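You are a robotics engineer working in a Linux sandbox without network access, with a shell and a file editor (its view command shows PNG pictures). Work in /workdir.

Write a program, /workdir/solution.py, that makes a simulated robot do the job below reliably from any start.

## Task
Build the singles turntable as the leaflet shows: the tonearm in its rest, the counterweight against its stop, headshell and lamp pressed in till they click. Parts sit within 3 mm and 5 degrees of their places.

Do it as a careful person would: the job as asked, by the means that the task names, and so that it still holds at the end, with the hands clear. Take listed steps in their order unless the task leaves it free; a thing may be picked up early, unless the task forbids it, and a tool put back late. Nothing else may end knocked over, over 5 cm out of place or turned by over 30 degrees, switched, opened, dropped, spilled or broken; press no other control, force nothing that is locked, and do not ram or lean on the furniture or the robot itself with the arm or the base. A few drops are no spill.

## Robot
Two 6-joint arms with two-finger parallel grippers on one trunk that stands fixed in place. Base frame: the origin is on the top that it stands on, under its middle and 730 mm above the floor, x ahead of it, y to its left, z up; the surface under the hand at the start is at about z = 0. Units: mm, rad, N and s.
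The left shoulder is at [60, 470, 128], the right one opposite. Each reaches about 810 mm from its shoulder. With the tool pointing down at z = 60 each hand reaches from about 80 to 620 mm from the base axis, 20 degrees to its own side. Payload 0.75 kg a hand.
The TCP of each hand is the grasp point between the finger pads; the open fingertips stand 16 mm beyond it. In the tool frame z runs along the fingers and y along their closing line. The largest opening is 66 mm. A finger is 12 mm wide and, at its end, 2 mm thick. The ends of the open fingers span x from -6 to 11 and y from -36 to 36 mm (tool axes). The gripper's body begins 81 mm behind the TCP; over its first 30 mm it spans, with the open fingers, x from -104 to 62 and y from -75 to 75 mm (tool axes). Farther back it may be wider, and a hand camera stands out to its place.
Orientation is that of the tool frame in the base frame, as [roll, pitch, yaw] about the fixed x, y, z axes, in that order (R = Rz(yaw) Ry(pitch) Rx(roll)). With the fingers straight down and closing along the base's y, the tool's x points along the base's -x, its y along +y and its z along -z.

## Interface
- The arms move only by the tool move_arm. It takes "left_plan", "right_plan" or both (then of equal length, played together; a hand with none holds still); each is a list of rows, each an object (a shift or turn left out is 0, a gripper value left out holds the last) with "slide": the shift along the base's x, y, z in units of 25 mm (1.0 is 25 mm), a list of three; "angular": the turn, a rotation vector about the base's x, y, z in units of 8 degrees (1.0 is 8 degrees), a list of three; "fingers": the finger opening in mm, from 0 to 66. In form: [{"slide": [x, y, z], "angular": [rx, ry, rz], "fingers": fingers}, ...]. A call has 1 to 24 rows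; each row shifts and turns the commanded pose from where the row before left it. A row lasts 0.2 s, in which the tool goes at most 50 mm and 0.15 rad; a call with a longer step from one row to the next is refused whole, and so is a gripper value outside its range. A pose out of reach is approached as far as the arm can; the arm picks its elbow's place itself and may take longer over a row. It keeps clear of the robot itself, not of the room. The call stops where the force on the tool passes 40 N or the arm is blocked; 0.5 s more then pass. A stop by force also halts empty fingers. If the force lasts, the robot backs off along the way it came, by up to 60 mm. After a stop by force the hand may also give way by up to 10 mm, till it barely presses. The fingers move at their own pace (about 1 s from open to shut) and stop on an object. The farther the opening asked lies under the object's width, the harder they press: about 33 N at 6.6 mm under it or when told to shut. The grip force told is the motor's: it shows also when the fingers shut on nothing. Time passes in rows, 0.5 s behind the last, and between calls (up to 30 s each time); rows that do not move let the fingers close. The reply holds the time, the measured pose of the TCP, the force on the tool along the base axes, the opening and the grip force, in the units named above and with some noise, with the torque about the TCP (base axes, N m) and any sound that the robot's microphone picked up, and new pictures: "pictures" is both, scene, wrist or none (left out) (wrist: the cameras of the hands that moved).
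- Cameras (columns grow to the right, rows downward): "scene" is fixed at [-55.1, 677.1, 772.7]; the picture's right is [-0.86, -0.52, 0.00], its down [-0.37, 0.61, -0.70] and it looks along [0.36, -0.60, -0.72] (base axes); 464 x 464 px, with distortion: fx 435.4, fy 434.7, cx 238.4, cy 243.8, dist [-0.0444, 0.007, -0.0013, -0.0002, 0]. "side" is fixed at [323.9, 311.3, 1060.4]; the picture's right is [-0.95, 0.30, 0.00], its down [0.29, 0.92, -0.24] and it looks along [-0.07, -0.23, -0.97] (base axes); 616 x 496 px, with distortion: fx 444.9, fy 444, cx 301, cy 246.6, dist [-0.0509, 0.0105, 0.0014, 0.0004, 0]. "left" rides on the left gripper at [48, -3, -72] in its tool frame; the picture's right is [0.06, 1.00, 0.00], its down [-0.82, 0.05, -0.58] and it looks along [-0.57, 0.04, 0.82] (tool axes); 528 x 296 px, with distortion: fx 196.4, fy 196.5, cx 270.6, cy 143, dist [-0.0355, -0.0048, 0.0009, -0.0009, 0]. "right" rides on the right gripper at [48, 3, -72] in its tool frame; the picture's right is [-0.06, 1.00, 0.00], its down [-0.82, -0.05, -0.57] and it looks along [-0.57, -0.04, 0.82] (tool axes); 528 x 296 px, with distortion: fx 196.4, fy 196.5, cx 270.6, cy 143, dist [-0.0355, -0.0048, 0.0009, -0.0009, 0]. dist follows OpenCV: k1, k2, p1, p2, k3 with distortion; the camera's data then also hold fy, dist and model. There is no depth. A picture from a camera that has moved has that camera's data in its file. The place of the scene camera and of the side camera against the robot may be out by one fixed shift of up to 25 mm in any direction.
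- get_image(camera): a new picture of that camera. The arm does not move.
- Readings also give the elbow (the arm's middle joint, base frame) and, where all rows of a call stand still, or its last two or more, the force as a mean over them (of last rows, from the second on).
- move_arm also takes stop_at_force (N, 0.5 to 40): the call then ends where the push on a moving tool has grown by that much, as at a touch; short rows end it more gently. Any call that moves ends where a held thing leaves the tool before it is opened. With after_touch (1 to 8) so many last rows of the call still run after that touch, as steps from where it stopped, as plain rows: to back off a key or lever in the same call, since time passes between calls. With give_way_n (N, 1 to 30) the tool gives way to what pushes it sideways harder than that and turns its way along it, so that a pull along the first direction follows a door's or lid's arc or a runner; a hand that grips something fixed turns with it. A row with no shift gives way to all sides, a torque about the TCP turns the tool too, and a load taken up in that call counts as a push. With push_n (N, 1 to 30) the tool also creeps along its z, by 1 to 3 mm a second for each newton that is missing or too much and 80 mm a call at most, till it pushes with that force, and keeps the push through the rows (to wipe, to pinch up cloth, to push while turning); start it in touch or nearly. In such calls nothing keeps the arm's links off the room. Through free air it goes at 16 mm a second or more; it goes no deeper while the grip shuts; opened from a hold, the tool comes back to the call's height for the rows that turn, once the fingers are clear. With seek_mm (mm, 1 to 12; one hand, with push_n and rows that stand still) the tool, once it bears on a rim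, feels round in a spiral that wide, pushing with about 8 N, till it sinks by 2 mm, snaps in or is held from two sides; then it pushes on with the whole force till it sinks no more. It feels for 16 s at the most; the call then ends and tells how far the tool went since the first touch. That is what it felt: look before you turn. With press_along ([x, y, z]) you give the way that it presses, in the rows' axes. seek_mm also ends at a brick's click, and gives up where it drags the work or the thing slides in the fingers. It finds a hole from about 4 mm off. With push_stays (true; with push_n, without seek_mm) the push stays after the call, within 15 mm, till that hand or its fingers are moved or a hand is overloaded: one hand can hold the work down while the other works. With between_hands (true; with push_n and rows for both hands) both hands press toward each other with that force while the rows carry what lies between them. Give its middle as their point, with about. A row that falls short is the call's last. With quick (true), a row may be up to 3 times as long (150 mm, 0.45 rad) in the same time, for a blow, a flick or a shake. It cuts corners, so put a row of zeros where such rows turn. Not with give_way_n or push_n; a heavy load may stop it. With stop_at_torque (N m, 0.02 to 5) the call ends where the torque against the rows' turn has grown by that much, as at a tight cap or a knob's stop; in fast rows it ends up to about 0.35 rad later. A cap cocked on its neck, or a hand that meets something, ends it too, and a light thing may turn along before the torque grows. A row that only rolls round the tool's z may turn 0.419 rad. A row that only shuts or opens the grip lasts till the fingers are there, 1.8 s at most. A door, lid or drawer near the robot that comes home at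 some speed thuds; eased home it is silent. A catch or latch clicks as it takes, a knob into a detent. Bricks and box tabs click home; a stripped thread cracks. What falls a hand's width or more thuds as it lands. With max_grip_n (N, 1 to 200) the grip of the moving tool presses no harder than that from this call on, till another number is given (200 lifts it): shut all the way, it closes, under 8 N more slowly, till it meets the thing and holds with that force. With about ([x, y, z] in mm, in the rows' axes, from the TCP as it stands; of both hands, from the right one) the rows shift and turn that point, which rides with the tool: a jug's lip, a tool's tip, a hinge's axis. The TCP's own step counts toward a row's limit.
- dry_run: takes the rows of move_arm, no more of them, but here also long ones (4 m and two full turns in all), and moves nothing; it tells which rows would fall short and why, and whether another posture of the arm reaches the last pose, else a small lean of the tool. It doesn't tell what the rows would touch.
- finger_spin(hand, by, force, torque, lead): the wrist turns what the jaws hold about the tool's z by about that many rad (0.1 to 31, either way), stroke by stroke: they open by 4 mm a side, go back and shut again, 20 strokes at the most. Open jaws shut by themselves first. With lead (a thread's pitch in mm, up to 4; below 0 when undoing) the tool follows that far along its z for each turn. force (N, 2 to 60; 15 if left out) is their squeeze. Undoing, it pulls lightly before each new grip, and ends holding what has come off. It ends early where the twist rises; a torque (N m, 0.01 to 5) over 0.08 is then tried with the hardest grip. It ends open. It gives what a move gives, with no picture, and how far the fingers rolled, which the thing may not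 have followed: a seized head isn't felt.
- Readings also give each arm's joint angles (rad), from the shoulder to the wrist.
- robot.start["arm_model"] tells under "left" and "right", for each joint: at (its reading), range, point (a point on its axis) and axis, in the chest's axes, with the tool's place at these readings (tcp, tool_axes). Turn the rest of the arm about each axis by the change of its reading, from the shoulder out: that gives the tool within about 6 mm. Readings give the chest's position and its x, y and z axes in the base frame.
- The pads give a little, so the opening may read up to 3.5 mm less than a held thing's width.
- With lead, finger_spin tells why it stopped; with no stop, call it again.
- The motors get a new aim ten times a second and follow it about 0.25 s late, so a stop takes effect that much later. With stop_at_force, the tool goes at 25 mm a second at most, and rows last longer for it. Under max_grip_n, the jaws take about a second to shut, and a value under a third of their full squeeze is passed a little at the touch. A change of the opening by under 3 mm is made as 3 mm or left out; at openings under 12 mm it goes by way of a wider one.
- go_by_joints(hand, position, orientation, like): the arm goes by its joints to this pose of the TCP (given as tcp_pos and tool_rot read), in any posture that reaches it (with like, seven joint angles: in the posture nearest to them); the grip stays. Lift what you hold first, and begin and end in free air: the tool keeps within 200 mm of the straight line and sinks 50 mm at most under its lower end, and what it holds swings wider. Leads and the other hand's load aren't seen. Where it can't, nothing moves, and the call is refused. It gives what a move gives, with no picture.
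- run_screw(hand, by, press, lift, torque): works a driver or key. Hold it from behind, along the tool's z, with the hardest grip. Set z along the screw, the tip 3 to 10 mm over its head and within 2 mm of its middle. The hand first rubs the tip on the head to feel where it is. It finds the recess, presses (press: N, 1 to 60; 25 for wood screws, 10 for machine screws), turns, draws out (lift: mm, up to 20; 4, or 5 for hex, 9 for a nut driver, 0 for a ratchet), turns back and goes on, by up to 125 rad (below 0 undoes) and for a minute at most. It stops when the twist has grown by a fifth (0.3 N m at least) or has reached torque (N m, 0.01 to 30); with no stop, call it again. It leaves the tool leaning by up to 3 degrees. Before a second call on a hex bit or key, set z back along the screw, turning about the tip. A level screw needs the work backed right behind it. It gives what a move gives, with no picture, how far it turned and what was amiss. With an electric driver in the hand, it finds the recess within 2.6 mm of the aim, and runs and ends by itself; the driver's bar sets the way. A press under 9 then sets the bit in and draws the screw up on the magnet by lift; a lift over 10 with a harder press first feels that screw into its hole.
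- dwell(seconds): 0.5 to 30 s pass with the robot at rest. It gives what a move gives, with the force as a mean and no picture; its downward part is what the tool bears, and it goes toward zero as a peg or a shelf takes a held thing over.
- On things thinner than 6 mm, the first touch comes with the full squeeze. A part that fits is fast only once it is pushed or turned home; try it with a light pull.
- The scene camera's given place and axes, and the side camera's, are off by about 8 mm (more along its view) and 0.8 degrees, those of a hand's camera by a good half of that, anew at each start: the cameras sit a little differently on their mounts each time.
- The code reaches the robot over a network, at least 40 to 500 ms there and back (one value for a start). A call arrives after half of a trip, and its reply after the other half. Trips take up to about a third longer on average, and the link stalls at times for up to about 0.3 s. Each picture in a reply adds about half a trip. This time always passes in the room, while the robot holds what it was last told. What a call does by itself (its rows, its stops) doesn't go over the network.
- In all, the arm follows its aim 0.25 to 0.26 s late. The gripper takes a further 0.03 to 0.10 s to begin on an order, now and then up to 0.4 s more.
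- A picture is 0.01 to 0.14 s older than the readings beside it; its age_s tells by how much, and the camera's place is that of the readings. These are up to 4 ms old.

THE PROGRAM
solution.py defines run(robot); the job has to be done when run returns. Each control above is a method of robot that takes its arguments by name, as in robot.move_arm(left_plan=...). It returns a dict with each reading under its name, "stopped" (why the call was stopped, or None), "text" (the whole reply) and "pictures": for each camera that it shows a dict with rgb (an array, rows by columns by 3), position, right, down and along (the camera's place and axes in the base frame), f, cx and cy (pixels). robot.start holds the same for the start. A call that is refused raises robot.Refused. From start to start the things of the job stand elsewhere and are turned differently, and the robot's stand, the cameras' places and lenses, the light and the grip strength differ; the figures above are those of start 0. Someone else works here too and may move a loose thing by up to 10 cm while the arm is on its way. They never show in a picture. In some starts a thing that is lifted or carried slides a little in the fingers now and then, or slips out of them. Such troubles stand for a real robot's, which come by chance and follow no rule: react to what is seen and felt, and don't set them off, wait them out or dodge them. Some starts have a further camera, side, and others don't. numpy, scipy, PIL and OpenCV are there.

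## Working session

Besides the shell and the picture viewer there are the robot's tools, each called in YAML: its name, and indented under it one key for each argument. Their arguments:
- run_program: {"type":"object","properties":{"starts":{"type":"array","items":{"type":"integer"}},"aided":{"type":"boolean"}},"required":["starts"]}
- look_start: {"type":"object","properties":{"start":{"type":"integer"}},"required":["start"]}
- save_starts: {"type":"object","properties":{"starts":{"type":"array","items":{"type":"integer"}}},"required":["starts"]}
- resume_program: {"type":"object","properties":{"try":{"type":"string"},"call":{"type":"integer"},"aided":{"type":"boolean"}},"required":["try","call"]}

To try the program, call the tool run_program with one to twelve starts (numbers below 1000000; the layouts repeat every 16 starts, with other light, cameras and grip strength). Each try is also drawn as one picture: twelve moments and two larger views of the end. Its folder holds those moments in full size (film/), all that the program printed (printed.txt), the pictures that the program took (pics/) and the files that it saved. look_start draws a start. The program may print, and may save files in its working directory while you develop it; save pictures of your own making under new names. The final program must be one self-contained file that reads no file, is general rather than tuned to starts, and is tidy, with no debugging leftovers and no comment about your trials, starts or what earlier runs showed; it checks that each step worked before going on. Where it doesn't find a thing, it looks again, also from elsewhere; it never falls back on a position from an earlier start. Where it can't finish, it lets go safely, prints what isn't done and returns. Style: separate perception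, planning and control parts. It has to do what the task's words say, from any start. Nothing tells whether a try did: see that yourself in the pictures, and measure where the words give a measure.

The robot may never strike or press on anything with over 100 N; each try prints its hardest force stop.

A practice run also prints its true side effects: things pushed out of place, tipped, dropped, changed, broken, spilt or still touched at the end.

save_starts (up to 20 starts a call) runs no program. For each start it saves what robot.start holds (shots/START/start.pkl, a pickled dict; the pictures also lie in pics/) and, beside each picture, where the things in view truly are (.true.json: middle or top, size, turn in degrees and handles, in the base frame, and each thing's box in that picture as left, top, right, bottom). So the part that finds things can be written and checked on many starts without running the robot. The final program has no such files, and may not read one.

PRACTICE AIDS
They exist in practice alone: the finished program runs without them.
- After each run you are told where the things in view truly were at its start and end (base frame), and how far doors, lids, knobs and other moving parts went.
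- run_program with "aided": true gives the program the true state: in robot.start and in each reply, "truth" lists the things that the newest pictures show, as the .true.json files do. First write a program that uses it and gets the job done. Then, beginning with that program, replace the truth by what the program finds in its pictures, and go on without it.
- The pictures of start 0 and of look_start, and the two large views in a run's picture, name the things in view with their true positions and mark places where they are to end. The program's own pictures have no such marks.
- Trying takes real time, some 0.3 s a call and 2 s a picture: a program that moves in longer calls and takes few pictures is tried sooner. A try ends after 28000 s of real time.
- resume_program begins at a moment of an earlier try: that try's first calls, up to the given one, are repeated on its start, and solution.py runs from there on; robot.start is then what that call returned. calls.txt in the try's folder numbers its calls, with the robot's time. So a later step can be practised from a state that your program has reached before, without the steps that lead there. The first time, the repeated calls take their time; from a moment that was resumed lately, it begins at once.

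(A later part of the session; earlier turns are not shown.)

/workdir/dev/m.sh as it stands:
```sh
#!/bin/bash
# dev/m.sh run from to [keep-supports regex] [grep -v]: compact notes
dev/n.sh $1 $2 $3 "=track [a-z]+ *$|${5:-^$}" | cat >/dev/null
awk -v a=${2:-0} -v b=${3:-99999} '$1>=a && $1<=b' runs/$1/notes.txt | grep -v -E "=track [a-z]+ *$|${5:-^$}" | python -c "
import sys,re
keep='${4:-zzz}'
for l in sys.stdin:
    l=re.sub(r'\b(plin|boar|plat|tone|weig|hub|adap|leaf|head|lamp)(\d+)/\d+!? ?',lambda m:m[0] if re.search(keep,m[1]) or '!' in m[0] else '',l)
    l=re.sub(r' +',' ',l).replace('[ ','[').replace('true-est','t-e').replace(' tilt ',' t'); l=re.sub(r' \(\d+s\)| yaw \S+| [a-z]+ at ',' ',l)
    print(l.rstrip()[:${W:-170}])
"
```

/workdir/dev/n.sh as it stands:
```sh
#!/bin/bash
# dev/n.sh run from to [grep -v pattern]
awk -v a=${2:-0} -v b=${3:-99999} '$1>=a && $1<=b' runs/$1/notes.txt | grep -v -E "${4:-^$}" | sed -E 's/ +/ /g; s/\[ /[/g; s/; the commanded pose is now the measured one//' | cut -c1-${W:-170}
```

```bash
cd /workdir && dev/m.sh 021_start7 346 385 lamp "review|sight" | head -40; echo; a=$(grep -m1 "present lamp" runs/021_start15/notes.txt | awk '{print $1}'); dev/m.sh 021_start15 $a 318 lamp "review|sight" | head -60
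```

```text
 346 =insert lamp aside 3.8 short 1.0 t2.6
 346 release lamp
 349 =look left lamp75/67
 349 =release lamp aside 0.2 short 1.9 t0.5
 349 =sits lamp False aside 0.2 short 1.9 t0.5 [184.5 17.9 72.5] t0.5 t-e [-6.5 -2.9 -0.5] t0
 349 poke lamp
 351 =look left lamp77/65
 354 =look left lamp76/63
 356 =home_in left 0.55
 358 =press left 3N [184.9 18.4 96.1] gap 0.0
 359 =push left 8N off [-0.2 -0. -0.1] [0. 0. 0.] F[1.2, -5.9, 8.2]
 360 =push left 12N off [0.1 0.3 -0.1] [0. -0.1 -0. ] F[1.1, -3.0, 10.3]
 361 =push left 16N off [0.5 0.5 -0. ] [0.1 -0.2 -0. ] F[1.7, -2.8, 11.5]
 362 >> heard: snap
 362 =push left 20N off [-0.3 0.7 -1. ] [0.2 -0.1 -0.1] F[1.1, -5.5, 12.4]
 366 =look left lamp77/63
 366 =poke lamp [184.1 18.9 74. ] t0.5 t-e [-6.1 -3.9 -3. ] t0
 366 =sits lamp False aside 0.8 short 3.4 t0.5 [184.1 18.9 74. ] t0.5 t-e [-6.1 -3.9 -3. ] t0
 366 UNABLE fit lamp : the lamp does not seem to sit right
 366 fit lamp
 366 locate plinth
 369 =look left
 371 =look left
 371 =locate plinth [281.6 52.5 53.4] t0.0 t-e [-6.6 -2.5 0.6] t0
 371 locate lamp
 373 =look left
 375 =look left
 375 =locate lamp [184.8 18. 71.4] t1.2 t-e [-6.8 -3. -0.4] t0
 375 =sits lamp True aside 0.5 short 0.8 t1.2 [184.8 18. 71.4] t1.2 t-e [-6.8 -3. -0.4] t0
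 377 =look left lamp82/49
 377 =sits lamp False aside 0.8 short -8.5 t0.4 [184.8 18.2 62.1] t0.5 t-e [-6.8 -3.2 8.9] t0
 379 =track lamp [-97.4 -33.9 42.9]
 379 =look left lamp59/36
 379 =sits headshell True aside 0.2 short 0.8 t0.4 [208.9 -52.5 98.4] t0.5 t-e [-5.9 -3.5 -1.4] t90
 382 =look left
 382 =sits weight True aside 0.4 short 0.2 t0.4 [382.8 -51.1 101.8] t90.1 t-e [-6.8 -3.9 -0.8] t90
 385 =look left
 385 =sits tonearm True aside 0.5 short 0.6 t0.9 [313.7 -51.7 91.2] t1.0 t-e [-6.7 -3.3 -0.2] t90

 252 =look left lamp53/95 | held [16.5 0. 49.1] ax [-20.7 0.1 -53.4] gap 13.6 | [251. 15.4 223.4] t34.1 t-e [-3. 2.6 -4.4] t34
 252 =hand_over lamp [251. 15.4 223.4] t34.1 t-e [-3. 2.6 -4.4] t34
 252 =make_ready lamp <left w14 d13 lean21 op32 c0.9> 24s
 252 present lamp
 256 =look left lamp68/99 | held [17. -0.1 49.4] ax [-21.3 0.4 -53.2] gap 13.6 | [181.6 -36.1 99. ] t0.3 t-e [-3.6 2.1 -2. ] t1
 256 look_across lamp
 260 =look right lamp70/48
 262 =look_across lamp [180.6 -37.7 98.6] t2.1 t-e [-2.6 2.7 -1.6] t1
 264 =look left lamp70/100 | held [16.6 -0.2 49.5] ax [-20.7 0.5 -53.4] gap 13.6 | [180.7 -36.9 89.6] t1.9 t-e [-2.7 1.9 -1.6] t2
 267 =home_in left 0.66 7s
 267 =present lamp aside 0.6 short 13.3 t0.0
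 267 insert lamp
 269 =press left 4N aside 2.9 short 2.5 t0.9 gap 13.6 6s
 270 =look left lamp70/92 | held [18.6 -0.2 48.5] ax [-23.6 0.6 -52.2] gap 13.6 | [181.2 -38. 73.2] t2.3 t-e [-3.2 2. -1.2] t2
 271 =push left 6N off [0.1 -0.1 0. ] [-0.3 -0.1 0.1] F[-0.7, 0.8, 1.2] aside 2.0 short 2.7 t2.8
 272 =push left 9N off [-0. 0.5 -0. ] [-0. -0. 0.] F[0.5, -5.2, 4.5] aside 2.8 short 2.7 t3.1
 273 =push left 12N off [-0. 0.5 -0.1] [0. -0.1 0. ] F[1.1, -3.9, 6.5] aside 2.8 short 2.6 t3.1
 274 =insert lamp aside 2.7 short 2.7 t3.1
 274 release lamp
 277 =look left lamp75/63
 277 =release lamp aside 0.3 short 2.5 t0.5
 277 =sits lamp False aside 0.3 short 2.5 t0.5 [180.8 -36.9 73.1] t0.6 t-e [-2.8 1.9 -1.1] t0
 277 poke lamp
 279 =look left lamp75/56
 282 =look left lamp75/52
 284 =home_in left 0.75
 286 =press left 3N [181.3 -35.2 97.5] gap 0.0
 287 =push left 8N off [-0.1 0.2 -0.8] [-0. 0. 0.] F[0.3, -5.9, 6.9]
 288 =push left 12N off [0.2 0.4 -0.2] [-0. 0. 0.] F[0.5, -4.8, 8.6]
 289 =push left 16N off [0.3 0.3 -0.2] [-0.1 -0. 0.1] F[2.8, -10.7, 16.2]
 290 =push left 20N off [0.3 0.6 -0.1] [-0.1 -0. 0.1] F[1.4, -4.8, 16.5]
 291 >> heard: snap
 291 =push left 25N off [0.2 0.1 -0.4] [-0.1 -0. 0.1] F[-0.9, 0.1, 14.9]
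 295 =look left lamp76/57
 295 =poke lamp [180.5 -35.6 73. ] t0.7 t-e [-2.5 0.6 -2. ] t0
 295 =sits lamp False aside 0.7 short 2.5 t0.7 [180.5 -35.6 73. ] t0.7 t-e [-2.5 0.6 -2. ] t0
 295 UNABLE fit lamp : the lamp does not seem to sit right
 295 fit lamp
 295 locate plinth
 300 =look right lamp60/36
 303 =look right lamp62/30
 303 =locate plinth [278.3 -2.3 53.4] t0.0 t-e [-3.3 2.3 0.6] t0
 303 locate lamp
 305 =look right
 308 =look right
 308 =locate lamp [180.9 -37.2 72.3] t1.3 t-e [-2.9 2.2 -1.3] t0
 308 =sits lamp True aside 1.1 short 1.8 t1.3 [180.9 -37.2 72.3] t1.3 t-e [-2.9 2.2 -1.3] t0
 310 =look right lamp77/38
 310 =sits lamp False aside 0.9 short -6.7 t0.6 [181.6 -37.6 63.8] t0.6 t-e [-3.6 2.6 7.2] t0
 312 =look right lamp59/47
 312 =sits headshell True aside 0.2 short 0.9 t1.0 [205.2 -106.3 98.6] t0.7 t-e [-2.2 2.3 -1.6] t90
 314 =look right lamp48/12
 314 =sits weight True aside 0.7 short 0.1 t0.9 [379.5 -107.8 101.9] t89.6 t-e [-3.5 2.8 -0.9] t90
 316 =look right lamp62/26
 316 =sits tonearm True aside 0.9 short -0.1 t0.6 [310.1 -106.6 90.6] t0.6 t-e [-3.1 1.6 0.4] t90
 318 =look right
 318 =sits adapter True aside 0.3 short -0.3 t0.9 [282.8 37.8 87.8] t1.1 t-e [-2.8 3.2 -1.8] t0
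```

```bash
cd /workdir && wc -l src/*.py && cat src/50_plan.py
```

```text
    17 src/00_head.py
   306 src/10_geometry.py
    68 src/15_linkage.py
   153 src/20_models.py
   201 src/30_camera.py
   274 src/35_world.py
   270 src/40_find.py
   474 src/50_plan.py
   235 src/60_control.py
   431 src/70_job.py
  2429 total
# ======================================================================================
# Planning
# ======================================================================================

class Unable(Exception):
    """A step cannot be done as things stand."""


WIDEST = 66.0
FINGERTIP = np.array([2.2, 0, 16])
EYE = np.array([48, 0, -72])
STANDOFF = 55


def spins(step):
    return [Pose(turn(Z, angle)) for angle in range(0, 360, step)]


def pointing(compass, tilt):
    """The tool's axes when it points down, leaning by tilt toward a compass direction that its camera faces."""
    return turn(Z, compass) @ turn(Y, 180 - tilt)


def backed(tool, distance):
    return tool @ Pose(t=-distance * Z)


@dataclass(eq=False)
class Grip:
    """A way to hold a part: its pose in the tool's frame, the spot between the pads and its width there."""
    held: Pose
    spot: np.ndarray
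    width: float
    cost: float = 0.0

    @property
    def least(self):
        """The least opening that the fingers can read while they hold the part."""
        return max(self.width - 6, 2)

    @property
    def pads(self):
        return self.spot + np.outer((-0.5, 0.5), self.width * Y)

    def holding(self, held):
        return Grip(held, self.spot, self.width, self.cost)


def grips(middle, across, width, cost=0.0, rolls=(0,)):
    """The grips from all sides that close along a line through a part, from deep ones to those at the very tips."""
    found = []
    for lean, roll, depth in itertools.product(range(0, 360, 10), rolls, (4, 8, 11, 13)):
        R, spot = swing(Y, across) @ turn(Y, lean) @ turn(Z, roll), np.r_[FINGERTIP[:2], depth]
        found.append(Grip(Pose(R, middle - R @ spot).inv, spot, width, cost + (depth - 4) ** 2 / 40))
    return found


def in_view(options):
    """The grips of a slim part, dearer the more the hand's own camera would see it end on."""
    for grip in options:
        grip.cost += (max(40 - degrees_between(grip.held.inv(EYE), Z), 0) / 10) ** 2
    return options


@dataclass
class Misfit:
    """How a part lies against its seat: mm across the way that it goes on, mm short along it, and degrees of tilt."""
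    aside: float
    short: float
    tilt: float

    @property
    def none(self):
        return self.aside < 2.5 and abs(self.short) < 2 and self.tilt < 4


@dataclass
class Part:
    """What the job needs to know of a part. Its seat, and the way that it goes on, are in its mate's frame."""
    grips: list
    alike: list         # the turns that leave it as it was
    mate: str
    seat: Pose
    way: np.ndarray
    depth: float        # how far before its seat it first meets its mate
    guides: tuple       # the points of it that have to be in line with its mate
    rests: tuple        # the directions in it that may point up when it is laid on the table
    forces: tuple = (7,)        # the pushes that the fingers give it in turn, once it has entered
    button: np.ndarray = None   # where shut fingertips can press it home
    clicks: bool = False
    spins: bool = False

    def seats(self, mate):
        return [mate @ self.seat @ turn_ for turn_ in (spins(15) if self.spins else self.alike)]

    def nearest_seat(self, mate, pose):
        return min(self.seats(mate), key=lambda seat: np.linalg.norm(seat.R - pose.R))

    def misfit(self, mate, pose):
        seat, way = self.nearest_seat(mate, pose), mate.R @ self.way
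        off = seat(self.guides) - pose(self.guides)
        return Misfit(np.linalg.norm(off - np.outer(off @ way, way), axis=1).max(), (off @ way).mean(),
                      degrees_between(seat.R[:, 2], pose.R[:, 2]))

    def has_entered(self, misfit):
        return misfit.aside < 5 and misfit.short < self.depth - 4 and misfit.tilt < 12

    @property
    def slack(self):
        """How it may shift on its mate."""
        return spread(0.8 + 3.2 * np.abs(self.way), (1.2, 1.2, 20 if self.spins else 1.2))


BOTH_WAYS = (0, 180)
PARTS = {
    "hub": Part(grips(35.5 * Z, Y, 50) + grips(58 * Z, Y, 6.6, 8), spins(15),
                "plinth", Pose(t=BEARING - 23.6 * Z), -Z, 28, (ORIGIN, 30 * Z), (X + Z, X, X - Z, Z)),
    "platter": Part(grips(20 * Z, X + Y, 40.3), spins(90),
                    "hub", Pose(t=31.1 * Z), -Z, 36, (10 * Z, 30 * Z), (Z, -Z), spins=True),
    "adapter": Part(grips(5.5 * Z, Y, 37) + grips(7.5 * Z, Y, 37, 1.5), spins(15),
                    "hub", Pose(t=56.4 * Z), -Z, 20.8, (ORIGIN, 15 * Z), (Z, -Z)),
    "tonearm": Part(grips(22 * Z, Y, 25.8, rolls=BOTH_WAYS), [Pose()],
                    "plinth", Pose(t=PIVOT + 26 * Z), -Z, 20.9, (ORIGIN, TUBE + REST - PIVOT), (Z, -Z, Y, -Y)),
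    "weight": Part(grips(ORIGIN, Y, 31.5), spins(15) + [spin @ Pose(turn(X, 180)) for spin in spins(15)],
                   "tonearm", Pose(turn(Y, 90), TUBE + 30 * X), -X, 29.1, (-10 * Z, 10 * Z), (Z, -Z, X, -X), (6,)),
    "headshell": Part(grips(np.array([-28, 0, -3]), Y, 18, rolls=BOTH_WAYS), [Pose()],
                      "tonearm", Pose(t=TUBE - 120.8 * X), X, 10.4, (5 * X, -15 * X), (Z, -Z, Y, -Y),
                      (8, 12, 15, 18, 21, 25, 30), clicks=True),
    "lamp": Part(in_view([grip for at in (17, 21, 26, 31, 37) for grip in grips(at * Z, Y, 14, abs(at - 26) / 10)]), spins(15),
                 "plinth", Pose(t=SOCKET + 1.2 * Z), -Z, 10.9, (ORIGIN, 20 * Z), (X, -X),
                 (6, 9, 12), button=47 * Z, clicks=True)}


def as_it_rests(name, pose):
    """A loose part's pose, trued up where it stands or lies about level; a round one gets a level y axis."""
    shape, axis = SHAPES[name], pose.R[:, 2]
    rests = [Z, -Z] + ([unit(axis * [1, 1, 0])] if shape.is_round and abs(axis[2]) < 0.5 else [])
    R = next((swing(axis, rest) for rest in rests if degrees_between(axis, rest) < 6), np.eye(3)) @ pose.R
    if shape.is_round:
        R = swing(Z, R[:, 2]) @ turn(Z, bearing(R[:, 2]) if abs(R[2, 2]) < 0.999 else 0)
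    return Pose(R, pose(shape.centre) - R @ shape.centre)


@dataclass
class Stance:
    """A hand at a part, to take it or to leave it."""
    hand: str
    grip: Grip
    tool: Pose
    opening: float
    cost: float


def home(world, hand):
    """The angles at which an arm waits, out of the other's way."""
    linkage = world.linkages[hand]
    return linkage.solve(Pose(pointing(0, 0), linkage.base.t + [230, 0, 110]))


class Planner:
    """Finds clear poses and ways for one hand among the things, with the other arm at home or as given."""

    def __init__(self, world, hand, other=None, leeway=0.0):
        self.world, self.hand, self.linkage, self.leeway = world, hand, world.linkages[hand], leeway
        other = other or Posture(home(world, OTHER[hand]), WIDEST)
        tool = world.tool(OTHER[hand], other.angles)
        self.things = world.standing()
        self.things.update({name: (SHAPES[name], tool @ world.mean[name]) for name in world.children(OTHER[hand])})
        self.load = [(SHAPES[name], world.mean[name]) for name in world.children(hand)]
        self.robot = [(MAST, Pose()), (GRIPPER, tool), *finger_parts(tool, other.gap),
                      *arm_parts(world.linkages[OTHER[hand]], other.angles)]

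    def clearance(self, angles, opening, load=(), without=(), enough=15.0):
        """How near the arm and its load, a list of (shape, pose in the tool), come to anything."""
        tool = self.world.tool(self.hand, angles)
        foot, upper, fore = arm_parts(self.linkage, angles)
        near = [thing for name, thing in self.things.items() if name not in without] + self.robot + [foot]
        moving = [(part, 0) for part in finger_parts(tool, opening)] + [((GRIPPER, tool), 5), (fore, 10)]
        moving += [((shape, tool @ held), 0) for shape, held in load]
        least = min([height_over_table(*part) - margin for part, margin in moving]
                    + [enough, gap_between((GRIPPER, tool), upper, enough)])
        for (part, margin), thing in itertools.product(moving, near):
            if least > -3:
                least = min(least, gap_between(part, thing, least + margin) - margin)
        return least

    def reach(self, tool):
        """The angles for a pose of the tool and how awkward they are, or None."""
        angles = self.world.angles_for(self.hand, tool)
        room = self.linkage.room(angles)
        if room < 0.04:
            return None
        stretch = max(1.1 - angles[2] + self.linkage.crank, 0)
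        return angles, (max(0.35 - room, 0) / 0.15) ** 2 + (stretch / 0.4) ** 2 + (angles[3] / 1.2) ** 2 + (angles[5] / 4) ** 2

    # ---- stances

    def stance(self, name, grip, poses, away, under=np.inf):
        """The best stance at a part in any of some like poses; away is how the part moves there or from there."""
        options = []
        for tool in (pose @ grip.held.inv for pose in poses):
            reached = lean_cost(tool) < under and self.reach(tool)
            if reached:
                options.append((lean_cost(tool) + reached[1], tool))
        best = None
        for (cost, tool), (spare, extra) in itertools.product(sorted(options, key=lambda pair: pair[0]), ((18, 0), (9, 1.5))):
            opening = min(grip.width + spare, WIDEST)
            if cost + extra < under:
                cost += extra + self._crowding(name, grip, tool, opening, away)
                if cost < under:
                    best, under = Stance(self.hand, grip, tool, opening, cost), cost
        return best

    def _crowding(self, name, grip, tool, opening, away):
        """The cost of how near the hand comes to other things at a stance, and on its ways there and back."""
        if min(gap_between(part, (SHAPES[name], tool @ grip.held), 4)
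               for part in finger_parts(tool, opening) + [(GRIPPER, tool)]) < 2 - self.leeway:
            return np.inf
        checks = [(tool, opening, 0.6), (tool, grip.width, 0.6), (backed(tool, 5), opening, 2),
                  (backed(tool, 20), opening, 3), (backed(tool, STANDOFF), opening, 4),
                  (tool.moved(away / 3), grip.width, 1.5), (tool.moved(away), grip.width, 3)]
        cost = 0
        for pose, gap, least in checks:
            reached = self.reach(pose)
            clear = self.clearance(reached[0], gap, without=[name], enough=least + 4) if reached else -9
            if clear < least - self.leeway:
                return np.inf
            cost = max(cost, 4 * (1 - (clear - least) / 4) ** 2)
        return cost

    def taking(self, name, grip, under=np.inf):
        pose = as_it_rests(name, self.world.pose(name))
        return self.stance(name, grip, [pose @ turn_ for turn_ in PARTS[name].alike], 45 * Z, under)

    def leaving(self, name, grip, under=np.inf):
        part, mate = PARTS[name], self.world.pose(PARTS[name].mate)
        return self.stance(name, grip, part.seats(mate), -(part.depth + 15) * mate.R @ part.way, under)

    def parking(self, name, grip):
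        """A stance that lays a held part on a free spot of the table, well away from its edges."""
        shape = SHAPES[name]
        spots = [np.array([x, y, 0]) for x in range(130, 480, 40) for y in range(-480, 481, 40)]
        spots.sort(key=lambda spot: np.linalg.norm(spot - (self.linkage.base.t * [1, 0.6, 0] + 220 * X)))
        free = (spot for spot in spots if all(
            gap_between((Shape([rod(Z, ORIGIN, 0, 60, shape.reach + 40, UNKNOWN)]), Pose(t=spot)), thing) > 0
            for thing in self.things.values()))
        for spot, up in itertools.product(itertools.islice(free, 6), PARTS[name].rests):
            level = Pose(swing(up, Z))
            fingers = finger_parts(level @ grip.held.inv, min(grip.width + 18, WIDEST))
            lift = max(-height_over_table(shape, level), *(2 - height_over_table(*finger) for finger in fingers))
            pose = level.moved(lift * Z - level(shape.centre) * [1, 1, 0])
            stance = self.stance(name, grip, [(spin @ pose).moved(spot) for spin in spins(30)], 45 * Z)
            if stance:
                return stance
        return None

    def poking(self, name):
        """The best stance with the shut fingertips on a part's button, or None."""
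        pose, best = self.world.pose(name), None
        for compass, tilt in itertools.product(range(0, 360, 30), (0, 12)):
            R = pointing(compass, tilt)
            tool = Pose(R, pose(PARTS[name].button) - R @ FINGERTIP)
            reached = [self.reach(backed(tool, back)) for back in (0, STANDOFF)]
            if all(reached) and all(self.clearance(each[0], 0, without=[name]) > 5 for each in reached):
                cost = reached[0][1] + tilt / 6
                if not best or cost < best.cost:
                    best = Stance(self.hand, None, tool, 0, cost)
        return best

    # ---- ways

    def route(self, start, goal, opening):
        """The postures to pass from start to goal through free air, as low as is safe."""
        ends = [self.clearance(angles, opening, self.load) for angles in (start, goal)]
        far = bool(np.linalg.norm(self.linkage.pose(start).t - self.linkage.pose(goal).t) > 100)
        best, best_spare = None, -np.inf
        for height in (0, 110, 140, 180, 230, 290, 350)[far:]:
            stops = [start, self._raised(start, height), self._raised(goal, height), goal]
            way = np.vstack([np.linspace(a, b, 2 + int(self._distance(a, b) / 20)) for a, b in zip(stops, stops[1:])])
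            spare = np.inf
            for angles in way:
                wanted = min(15, *(end - 1.5 + 0.2 * self._distance(angles, at) for end, at in zip(ends, (start, goal))))
                spare = min(spare, self.clearance(angles, opening, self.load) - wanted)
                if spare < min(best_spare, 0):
                    break
            if spare >= 0:
                return stops[1:]
            if spare > best_spare:
                best, best_spare = stops[1:], spare
        if best_spare < -8:
            raise Unable("no clear way for the arm")
        return best

    def _distance(self, a, b):
        return float(np.linalg.norm((a - b) * [450, 450, 400, 200, 200, 110]))

    def _raised(self, angles, height):
        """The posture that has the tool at least this high, drawn toward the shoulder where the arm falls short."""
        tool = self.linkage.pose(angles)
        rise = max(height - tool.t[2], 0)
        for share in (0, 0.3, 0.6, 1):
            inward = unit((self.linkage.base.t - tool.t) * [1, 1, 0]) * share * rise
            raised = self.linkage.solve(tool.moved(rise * Z + inward), angles)
            if self.linkage.room(raised) > 0:
                return raised
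        return angles

    def viewpoint(self, target, start, distance=70, earlier=(), without=(), along=Z):
        """Angles from which the hand's camera sees a point well: about along a line, and not from the earlier eyes."""
        options = []
        for compass, tilt, further in itertools.product(range(0, 360, 30), range(-45, 61, 15), (0, 40)):
            tool = backed(Pose(pointing(compass, tilt), target), distance + further)
            reached = self.reach(tool)
            if reached:
                eye = tool(self.world.mean[self.hand, "mount"].t)
                repeated = sum(max(1 - degrees_between(eye - target, other - target) / 45, 0) for other in earlier)
                cost = reached[1] + self._distance(start, reached[0]) / 200 + 8 * repeated + further / 15
                options.append((cost + 8 * (1 - abs(unit(eye - target) @ along)) + (tilt / 45) ** 2, reached[0], eye))
        things = [thing for name, thing in self.things.items() if name not in without] + self.robot
        things = [(shape.solids, pose) for shape, pose in things]
        spots = target + 10 * np.array([ORIGIN, X, -X, Y, -Y])
        best, under = None, np.inf
        for cost, angles, eye in sorted(options, key=lambda option: option[0]):
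            if cost < under and self.clearance(angles, WIDEST) >= 15:
                free = cast(things, eye, unit(spots - eye)).distance > np.linalg.norm(spots - eye, axis=1) - 12
                cost += 10 * (1 - free.mean())
                if cost < under:
                    best, under = angles, cost
        return best, under


def lean_cost(tool):
    """A tool works best pointing down."""
    lean = np.degrees(np.arccos(np.clip(-tool.R[2, 2], -1, 1)))
    return (lean / 22) ** 2 + (max(lean - 50, 0) / 8) ** 2 if lean < 80 else np.inf


def least_lean_cost(grip, poses):
    return min(lean_cost(pose @ grip.held.inv) for pose in poses)


def nearest_tool(poses, held, like):
    """The tool's pose for that one of a part's like poses which needs the least turn from an earlier choice."""
    return min((pose @ held.inv for pose in poses), key=lambda tool: np.linalg.norm(tool.R - like.R))


@dataclass
class Handover:
    """The stances of two hands that meet in mid-air, and the cost of that and of seating the part after it."""
    giving: Stance
    taking: Stance
    cost: float


class Relay:
    """Plans how the other hand takes a part over from a giver: for a grip that seats it, or else for any grip."""

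    COST = 12

    def __init__(self, world, name, giver, to_seat=True):
        self.world, self.name, self.giver, self.to_seat = world, name, giver, to_seat
        self.planner, self.leavings = Planner(world, OTHER[giver]), {}
        part = PARTS[name]
        seats = part.seats(world.pose(part.mate))
        bounds = [(grip.cost + (least_lean_cost(grip, seats) if to_seat else 0), grip) for grip in part.grips]
        self.options = [(bound, grip, grip.holding(grip.held @ turn_)) for bound, grip in bounds if bound < 8
                        for turn_ in part.alike[::2 if len(part.alike) > 4 else 1]]
        self.axes = np.array([turned.held.R[2] for _, _, turned in self.options]).reshape(-1, 3)
        self.probes = np.array([turned.held.inv(self._edges(turned.width)) for _, _, turned in self.options])

    @staticmethod
    def _edges(width):
        """Points along the edges of the open and the shut fingers."""
        return np.vstack([pose(shape.solids[0].corners[:4] * (1 - share) + shape.solids[0].corners[4:] * share)
                          for opening in (width, width + 12) for shape, pose in finger_parts(Pose(), opening)
                          for share in (0, 0.15, 0.35)])

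    def plan(self, grip, under):
        """The best handover from a grip, if it costs under so much."""
        facing = np.flatnonzero(self.axes @ grip.held.R[2] < 0.25)
        if not len(facing):
            return None
        probes = grip.held(self.probes[facing])
        gaps = np.min([shape.distance(pose.inv(probes.reshape(-1, 3))).reshape(len(facing), -1).min(1)
                       for shape, pose in finger_parts(Pose(), grip.width)], 0)
        bounds = np.array([self.options[index][0] for index in facing]) + self.COST + self._tightness(gaps)
        best, tries = None, 0
        for bound, index in sorted(zip(bounds, facing)):
            if bound >= under or tries > (3 if best else 12):
                break
            _, second, turned = self.options[index]
            cost = self.COST + second.cost + self._tightness(self._gap(grip, turned))
            cost += self._leaving(second) if cost < under and self.to_seat else 0
            if cost < under:
                tries += 1
                meeting = self._meeting(grip, turned, under - cost)
                if meeting:
                    best = Handover(*meeting, cost + meeting[0].cost)
                    under = best.cost - 0.5
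        return best

    @staticmethod
    def _tightness(gap):
        return np.where(gap < 2.5, np.inf, 5 * (1 - (np.minimum(gap, 9) - 2.5) / 6.5) ** 2)

    def _leaving(self, grip):
        if grip not in self.leavings:
            stance = self.planner.leaving(self.name, grip, 20)
            self.leavings[grip] = stance.cost if stance else np.inf
        return self.leavings[grip]

    def _gap(self, first, second):
        """How near the two hands come to each other, as the one closes in and the other lets go."""
        def hand(grip, spare, back):
            tool = backed(grip.held.inv, back)
            return [(part, 0) for part in finger_parts(tool, min(grip.width + spare, WIDEST))] + [((GRIPPER, tool), 5)]

        if min(gap_between(part, (SHAPES[self.name], Pose()), 4) for part, _ in hand(second, 12, 0)) < 2:
            return 0.0
        least = 9.0
        for one, other in (((0, 0), (12, 0)), ((0, 0), (0, 0)), ((12, 0), (0, 0)), ((0, 0), (12, 15)), ((12, 15), (0, 0))):
            for (a, margin), (b, more) in itertools.product(hand(first, *one), hand(second, *other)):
                if least > 2.5:
                    least = min(least, gap_between(a, b, least + margin + more) - margin - more)
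        return least

    def _meeting(self, first, second, under):
        """The stances of the giver and the taker at the handiest place to meet, or None."""
        giver, taker = Planner(self.world, self.giver), self.planner
        across = unit(first.held.R[2] - second.held.R[2])
        onward = unit(taker.linkage.base.t - giver.linkage.base.t)
        options = []
        for roll, yaw, x, z in itertools.product(range(0, 360, 30), (-25, 0, 25), (250, 340), (200, 280)):
            pose = Pose(turn(Z, yaw) @ turn(onward, roll) @ swing(across, onward), (x, 0, z))
            tools = [pose @ grip.held.inv for grip in (first, second)]
            reached = [max(tool.R[2, 2] for tool in tools) < 0.2 and each.reach(tool)
                       for each, tool in zip((giver, taker), tools)]
            if all(reached):
                options.append((0.3 * (reached[0][1] + reached[1][1]) + (z - 200) / 200, tools, reached[0][0]))
        for cost, tools, angles in sorted(options, key=lambda option: option[0])[:8]:
            near = Planner(self.world, taker.hand, Posture(angles, first.width))
            ways = [taker.reach(backed(tools[1], back)) for back in (STANDOFF, 22, 0)]
            if (cost < under and all(ways) and giver.reach(backed(tools[0], STANDOFF))
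                    and giver.clearance(angles, first.width, [(SHAPES[self.name], first.held)], [self.name]) >= 15
                    and all(near.clearance(way[0], second.width, (), [self.name], 3) >= 2 for way in ways)):
                return [Stance(each.hand, grip, tool, min(grip.width + 12, WIDEST), cost)
                        for each, grip, tool in zip((giver, taker), (first, second), tools)]
        return None


def choose_grip(world, name):
    """The best stance to take a part, with a view to seating it with that hand or with the other; or None."""
    part = PARTS[name]
    loose = [as_it_rests(name, world.pose(name)) @ turn_ for turn_ in part.alike]
    seats = part.seats(world.pose(part.mate))
    planners = [Planner(world, hand) for hand in HANDS]
    bounds = [(grip.cost + least_lean_cost(grip, loose), least_lean_cost(grip, seats), grip) for grip in part.grips]
    best, under = None, 30.0
    for (first, last, grip), planner in itertools.product(sorted(bounds, key=lambda each: each[0] + each[1]), planners):
        take = first + last < under and planner.taking(name, grip, under - grip.cost - last)
        leave = take and planner.leaving(name, grip, under - grip.cost - take.cost)
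        if leave:
            best, under = take, grip.cost + take.cost + leave.cost - 0.3
    if under < Relay.COST + 3:
        return best
    relays, fallback, found = {hand: Relay(world, name, hand) for hand in HANDS}, None, 0
    for (first, _, grip), planner in itertools.product(sorted(bounds, key=lambda each: each[0]), planners):
        take = found < 3 and first + Relay.COST < under and planner.taking(name, grip, under - Relay.COST - grip.cost)
        handover = take and relays[planner.hand].plan(grip, under - grip.cost - take.cost)
        if take and not (fallback and fallback.cost <= take.cost):
            fallback = take
        if handover:
            best, under, found = take, grip.cost + take.cost + handover.cost - 1, found + 1
    return best or fallback
```

```bash
cd /workdir && cat src/70_job.py
```

```text
# ======================================================================================
# The job
# ======================================================================================

class Missing(Unable):
    """A thing was not found although the whole work area was searched."""


class Scout:
    """Takes the hand cameras to where they are needed, and keeps the estimate true."""

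    def __init__(self, motion):
        self.motion, self.arms, self.world = motion, motion.arms, motion.world
        self.support = {}

    def look(self, hand, without=()):
        """Take in a picture from where a hand is, and tell each thing's support in it."""
        self.motion.check_load(hand)
        for name in self.world.children(hand):
            self.world.loosen(name, 0.25)
        self.support = observe(self.world, self.arms.view(hand), without)
        return self.support

    def sweep(self):
        """Pictures of the whole work area from above; one with the fingers half shut shows where each camera sits."""
        views = []
        for hand, side in (("right", -1), ("left", 1)):
            for y, tilt, opening in ((540, 0, WIDEST), (380, 0, 25), (220, 0, WIDEST), (115, 15, WIDEST)):
                tool = Pose(pointing(-90 * side, tilt), (290, side * y, 260))
                self.motion.travel(hand, self.arms.linkages[hand].solve(tool))
                if abs(self.arms.gap(hand) - opening) > 5:
                    self.arms.fingers(hand, opening)
                views.append(self.arms.view(hand))
                self.world.add_view(views[-1])
        self.world.fit(views, sum(FINGER_NAMES.values(), []), FAR[1:])
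        return views

    def survey(self):
        """Find the things from above. Of one that is seen only dimly, the likeliest spot is noted."""
        world, views = self.world, self.sweep()
        for name in ("plinth", "board", "leaflet", "platter", "hub", "adapter", "lamp"):
            if name in world.parent:
                continue
            found = sight(world, name, views, rounds=FAR if name in UPRIGHT else FAR[1:] if name == "platter" else NEAR)
            if found and found[0].sound:
                world.adopt(found[0].world)
                if name == "board":
                    for part, cradle in CRADLES.items():
                        world.put(part, world.pose("board") @ cradle, TUMBLING, share=0.4)
                    world.fit(views, list(CRADLES))
            elif found:
                self.motion.lost[name] = found[0].world.centre(name)

    def look_at(self, target, distance, without=(), earlier=(), hands=HANDS):
        """A view of a spot, from another side than some earlier views; None where no idle hand gets there."""
        for hand in filter(self.world.children, HANDS):
            self.motion.go_home(hand)
        eyes = [self.world.camera(view).t for view in earlier]
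        options = {hand: Planner(self.world, hand).viewpoint(target, self.arms.angles(hand), distance, eyes, without)
                   for hand in hands if not self.world.children(hand)}
        hand = min(options, key=lambda hand: options[hand][1])
        if options[hand][0] is None:
            return None
        self._look_from(hand, options[hand][0], without)
        return self.world.views[-1]

    def _look_from(self, hand, angles, without=()):
        self.motion.travel(hand, angles)
        if self.arms.gap(hand) < 45:
            self.arms.fingers(hand, WIDEST)
        self.look(hand, without)

    def look_around(self, target, without=(), distance=70):
        first = self.look_at(target, distance, without)
        second = first and self.look_at(target, distance, without, [first], [first.hand])
        return [view for view in (first, second) if view]

    def look_across(self, name):
        """Have the idle hand look at a held part along the line on which the fingers close, if it gets there."""
        holder = self.world.parent[name]
        hand, target = OTHER[holder], self.motion.pose(name)(PARTS[name].guides).mean(0)
        angles, _ = self.motion.planner(hand).viewpoint(target, self.arms.angles(hand), without=[name],
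                                                        along=self.motion.tool(holder).R[:, 1])
        if angles is not None:
            self.world.loosen(name, 0.6)
            self._look_from(hand, angles)
            self.motion.go_home(hand)

    def locate(self, name):
        """Find a thing's pose from close by. Where it is not at its last place, search ever further from there."""
        world = self.world
        last = world.centre(name) if name in world.parent else self.motion.lost.get(name, np.array([300, -200, 0]))
        if self._examine(name, last):
            return
        if not world.children(name):
            world.forget(name)
        spots = sorted(SEARCH_SPOTS, key=lambda spot: np.linalg.norm(spot[:2] - last[:2]))
        for first in range(0, len(spots), 3):
            world.drop_views()
            views = [view for view in (self.look_at(spot, 170, [name]) for spot in spots[first:first + 3]) if view]
            found = views and sight(world, name, views)
            if found and found[0].promising and self._examine(name, found[0].world.centre(name)):
                return
        raise Missing(f"the {name} is nowhere to be seen")

    def _examine(self, name, spot):
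        """Look for a thing at a spot and, if it seems to be nearby, there; tell whether it was found."""
        world = self.world
        for _ in range(3):
            world.drop_views()
            views = self.look_around(np.r_[spot[:2], np.clip(spot[2], 10, 110)], [name], 200 if name in UPRIGHT else 70)
            found = views and sight(world, name, views, spot, 140, FAR if name in UPRIGHT else NEAR)
            if not found or not found[0].promising:
                return False
            spot, last = found[0].world.centre(name), spot
            if np.linalg.norm((spot - last)[:2]) < 30:
                if found[0].sound:
                    world.adopt(found[0].world)
                return found[0].sound
        return False


class Job:
    """The steps of the leaflet, each checked before the next."""

    TRIES = 8
    POKES = (8, 12, 16, 20, 25, 30)

    def __init__(self, robot):
        self.arms = Arms(robot)
        self.world = World(self.arms.linkages, self.arms.mounts)
        self.motion = Motion(self.arms, self.world)
        self.scout = Scout(self.motion)
        self.seated, self.clicked, self.failures = set(), set(), dict.fromkeys(PARTS, 0)

    def holder(self, name):
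        return self.world.parent.get(name) if self.world.parent.get(name) in HANDS else None

    def way(self, name):
        return self.world.pose(PARTS[name].mate).R @ PARTS[name].way

    def misfit(self, name):
        return PARTS[name].misfit(self.world.pose(PARTS[name].mate), self.motion.pose(name))

    # ---- taking

    def grasp(self, name, stance):
        """Close in on a part by sight and shut the fingers on it. Returns its pose in the tool's frame."""
        motion, arms, hand, grip = self.motion, self.arms, stance.hand, stance.grip
        planned = stance.tool
        for standoff in (STANDOFF, 22):
            motion.move(hand, backed(stance.tool, standoff))
            if abs(arms.gap(hand) - stance.opening) > 2:
                arms.fingers(hand, stance.opening)
            support = self.scout.look(hand)[name]
            pose = motion.pose(name) if self.holder(name) else as_it_rests(name, motion.pose(name))
            stance.tool = nearest_tool([pose @ turn_ for turn_ in PARTS[name].alike], grip.held, stance.tool)
            change = np.linalg.norm((planned.step_to(stance.tool) * [1, 1, 1, 30, 30, 30]))
            if support.denies or change > (25 if self.holder(name) else 10):
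                raise Unable(f"the {name} is no longer where it was")
        try:
            motion.home_in(hand, stance.tool, stance.tool.R[:, 2], grip.pads, 1.2)
            arms.fingers(hand, 0)
            if not grip.least < arms.gap(hand) < grip.width + 3:
                raise Unable(f"the fingers have not got hold of the {name}")
        except Unable:
            arms.fingers(hand, stance.opening)
            motion.back_off(hand)
            raise
        motion.grips[hand] = grip
        return grip.held.moved((motion.tool(hand).inv(stance.tool(grip.spot)) - grip.spot) * [1, 0, 1])

    def check_hold(self, name, hand):
        if self.scout.look(hand)[name].denies:
            self.failures[name] += 1
            raise Unable(f"the {name} does not lie in the fingers as it should")

    def take(self, name):
        """Take a part up from where it lies, or draw it off its mate if it is on that askew."""
        part = PARTS[name]
        engaged = part.has_entered(self.misfit(name))
        for rider in (other for other in PARTS if PARTS[other].mate == name and other in self.seated):
            self.unseat(rider)
        stance = choose_grip(self.world, name)
        if not stance:
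            raise Unable(f"the {name} lies where no hand can take it")
        held = self.grasp(name, stance)
        self.world.drop_views()
        self.world.put(name, held, SLIPPING, stance.hand, 0.4)
        self.clicked.discard(name)
        if engaged:
            self.withdraw(name)
        else:
            self.motion.slide(stance.hand, self.motion.tool(stance.hand).moved(45 * Z))
        self.check_hold(name, stance.hand)

    def hand_over(self, name, handover):
        giver, taker = handover.giving.hand, handover.taking.hand
        self.motion.travel(giver, self.world.angles_for(giver, handover.giving.tool))
        self.world.drop_views()
        self.check_hold(name, giver)
        self.world.doubt(self.world.views[-1], spread(4, 1))
        held = self.grasp(name, handover.taking)
        self.arms.fingers(giver, handover.giving.opening)
        self.world.put(name, held, SLIPPING, taker, 0.4)
        self.motion.back_off(giver)
        self.check_hold(name, taker)

    def make_ready(self, name):
        """Pass a held part from hand to hand till one can seat it. Returns that hand's stance at the seat."""
        for passes in range(4):
            hand = self.holder(name)
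            grip = self.motion.grips[hand].holding(self.world.mean[name])
            stance = Planner(self.world, hand, leeway=1.5).leaving(name, grip, 40)
            if stance and (stance.cost < Relay.COST + 5 or passes):
                return stance
            handover = Relay(self.world, name, hand).plan(grip, stance.cost - 3 if stance else 40)
            if not handover and stance:
                return stance
            handover = handover or Relay(self.world, name, hand, to_seat=False).plan(grip, 40)
            if not handover:
                break
            self.hand_over(name, handover)
        self.failures[name] += 1
        raise Unable(f"the {name} cannot be seated as it is held")

    # ---- seating

    def present(self, name, stance):
        """Bring a held part, by sight, in line with its seat and just short of its mate."""
        world, motion, part, hand = self.world, self.motion, PARTS[name], stance.hand

        def before(distance):
            stance.tool = nearest_tool(part.seats(world.pose(part.mate)), world.mean[name], stance.tool)
            return stance.tool.moved(-(part.depth + distance) * self.way(name))

        world.drop_views()
        for distance in (18, 9, 9, 9):
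            aimed = before(distance)
            motion.move(hand, aimed)
            support = self.scout.look(hand)
            for thing in (name, "plinth", part.mate):
                if support[thing].denies and (thing != "hub" or thing == name):
                    raise Unable(f"the {thing} is not where it was thought to be")
            if distance == 18 and (name == "lamp" or self.failures[name]):
                self.scout.look_across(name)
            if distance < 18 and np.linalg.norm(aimed.step_to(before(distance)) * [1, 1, 1, 30, 30, 30]) < 2:
                break
        motion.home_in(hand, before(2), self.way(name), world.mean[name](part.guides), 0.7)

    def insert(self, name, stance):
        """Ease a presented part onto its mate and push it home."""
        arms, world, part, hand = self.arms, self.world, PARTS[name], stance.hand
        line, way, clicks = stance.tool, self.way(name), arms.clicks
        arms.press(hand, way, 4, part.depth + 4)
        if not part.has_entered(self.misfit(name)):
            arms.seek(hand, way, 8)
            line = self.motion.tool(hand)
        if not (part.clicks and arms.clicks > clicks):
            self.check_entry(name, hand)
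            self.motion.shove(hand, line, way, world.mean[name](part.guides[0]), part.forces)
        if part.clicks and arms.clicks > clicks:
            self.clicked.add(name)
        elif part.clicks and part.button is None:
            self.check_entry(name, hand)
            raise Unable(f"the {name} has not clicked")

    def check_entry(self, name, hand):
        self.world.loosen("plinth", 0.1)
        self.world.loosen(name, 0.3)
        if PARTS[name].mate != "plinth":
            self.world.loosen(PARTS[name].mate)
        self.scout.look(hand)
        if not PARTS[name].has_entered(self.misfit(name)):
            raise Unable(f"the {name} has not gone onto its seat")

    def withdraw(self, name):
        """Draw a held part back from its mate, if it is at that."""
        hand, misfit, depth = self.holder(name), self.misfit(name), PARTS[name].depth
        if misfit.aside < 30 and -30 < misfit.short < depth + 10:
            self.motion.slide(hand, self.motion.tool(hand).moved((misfit.short - depth - 14) * self.way(name)), Motion.SLOW)

    def settle(self, name, pose):
        """From now on, take a part to be on its seat, give or take its slack."""
        part = PARTS[name]
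        seat = part.nearest_seat(self.world.pose(part.mate), pose)
        self.world.put(name, self.world.pose("plinth").inv @ seat, part.slack, "plinth", 0.7)

    def release(self, name, stance):
        pose = self.motion.pose(name)
        self.arms.fingers(stance.hand, stance.opening)
        self.world.drop_views()
        self.settle(name, pose)
        self.motion.back_off(stance.hand)
        self.check_seat(name, stance.hand)

    def check_seat(self, name, hand):
        self.world.loosen("plinth", 0.1)
        if self.scout.look(hand)[name].weak:
            raise Unable(f"the {name} does not seem to sit right")

    def poke(self, name):
        """Press a part that has entered its mate home with shut fingertips."""
        world, motion, part = self.world, self.motion, PARTS[name]
        stances = [stance for stance in (Planner(world, hand).poking(name) for hand in HANDS) if stance]
        if not stances:
            raise Unable(f"no hand can press on the {name}")
        stance = min(stances, key=lambda each: each.cost + 2 * (each.hand != world.views[-1].hand))
        hand, way, clicks = stance.hand, self.way(name), self.arms.clicks

        def above(distance):
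            return stance.tool.moved(world.pose(name)(part.button) - stance.tool(FINGERTIP) - distance * way)

        motion.move(hand, above(40))
        self.check_seat(name, hand)
        self.arms.fingers(hand, 0)
        motion.slide(hand, above(14))
        self.check_seat(name, hand)
        motion.home_in(hand, above(3), way, [FINGERTIP], 0.8)
        self.arms.press(hand, way, 3, 6)
        motion.shove(hand, motion.tool(hand), way, FINGERTIP, self.POKES)
        if self.arms.clicks > clicks:
            self.clicked.add(name)
        motion.slide(hand, above(40))
        self.arms.fingers(hand, WIDEST)
        world.loosen(name)
        self.check_seat(name, hand)

    def sits(self, name):
        return self.misfit(name).none and (name in self.clicked or not PARTS[name].clicks)

    def unseat(self, name):
        self.seated.discard(name)
        self.motion.lose(name)

    def fit(self, name):
        """One try at a step of the leaflet, from wherever the part is."""
        part = PARTS[name]
        for other in PARTS:
            if other != name and self.holder(other):
                self.put_down(other)
        if "plinth" not in self.world.parent or self.failures[name]:
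            self.scout.locate("plinth")
        if not self.holder(name):
            self.scout.locate(name)
            if self.sits(name):
                self.settle(name, self.world.pose(name))
                return
            if part.button is None or not part.has_entered(self.misfit(name)):
                self.take(name)
        if self.holder(name):
            stance = self.make_ready(name)
            self.present(name, stance)
            self.insert(name, stance)
            self.release(name, stance)
        if part.button is not None and not self.sits(name):
            self.poke(name)
        if not self.sits(name):
            raise Unable(f"the {name} does not seem to sit right")

    def put_down(self, name):
        hand = self.holder(name)
        stance = Planner(self.world, hand).parking(name, self.motion.grips[hand].holding(self.world.mean[name]))
        if not stance:
            raise Unable(f"there is no room to put the {name} down")
        self.motion.move(hand, stance.tool.moved(20 * Z))
        self.arms.press(hand, -Z, 2, 20)
        pose = self.motion.pose(name)
        self.arms.fingers(hand, stance.opening)
        self.world.put(name, pose, TUMBLING)
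        self.motion.back_off(hand)

    def review(self, name):
        """Look at a seated part once more, and open its step again unless it plainly sits."""
        self.world.drop_views()
        self.world.loosen("plinth", 0.2)
        self.world.loosen(name)
        if self.scout.look_at(self.world.centre(name), 70) and (self.scout.support[name].weak or not self.sits(name)):
            self.seated.discard(name)

    # ---- the whole

    def attempt(self, step, *arguments):
        """Do a step, and return the trouble that it ran into, if any."""
        try:
            step(*arguments)
        except Exception as trouble:
            print(f"Trouble: {trouble}.")
            return trouble
        return None

    def recover(self, name, trouble):
        """Clear up after a failed try at a step."""
        self.failures[name] += self.TRIES // 2 if isinstance(trouble, Missing) else 1
        if self.holder(name):
            self.attempt(self.withdraw, name)
        if self.holder(name) and self.failures[name] % 3 == 0:
            self.attempt(self.put_down, name)
        if PARTS[name].mate == "tonearm":
            self.attempt(self.review, "tonearm")

    def open_steps(self):
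        return [name for name in PARTS if name not in self.seated]

    def assemble(self):
        """Do the open steps in their order, till none is left or one has failed too often."""
        while self.open_steps() and self.failures[self.open_steps()[0]] < self.TRIES:
            name = self.open_steps()[0]
            trouble = self.attempt(self.fit, name)
            if trouble:
                self.recover(name, trouble)
            else:
                self.seated.add(name)

    def build(self):
        if not self.world.parent:
            self.attempt(self.scout.survey)
        self.assemble()
        if not self.open_steps():
            for name in list(PARTS)[:0:-1]:
                self.attempt(self.review, name)
            self.assemble()
        for hand in HANDS:
            for name in self.world.children(hand):
                self.attempt(self.put_down, name)
            self.attempt(self.motion.go_home, hand)
        print("Not done: " + ", ".join(self.open_steps()) + "." if self.open_steps() else "The turntable is built.")


def run(robot):
    Job(robot).build()
```

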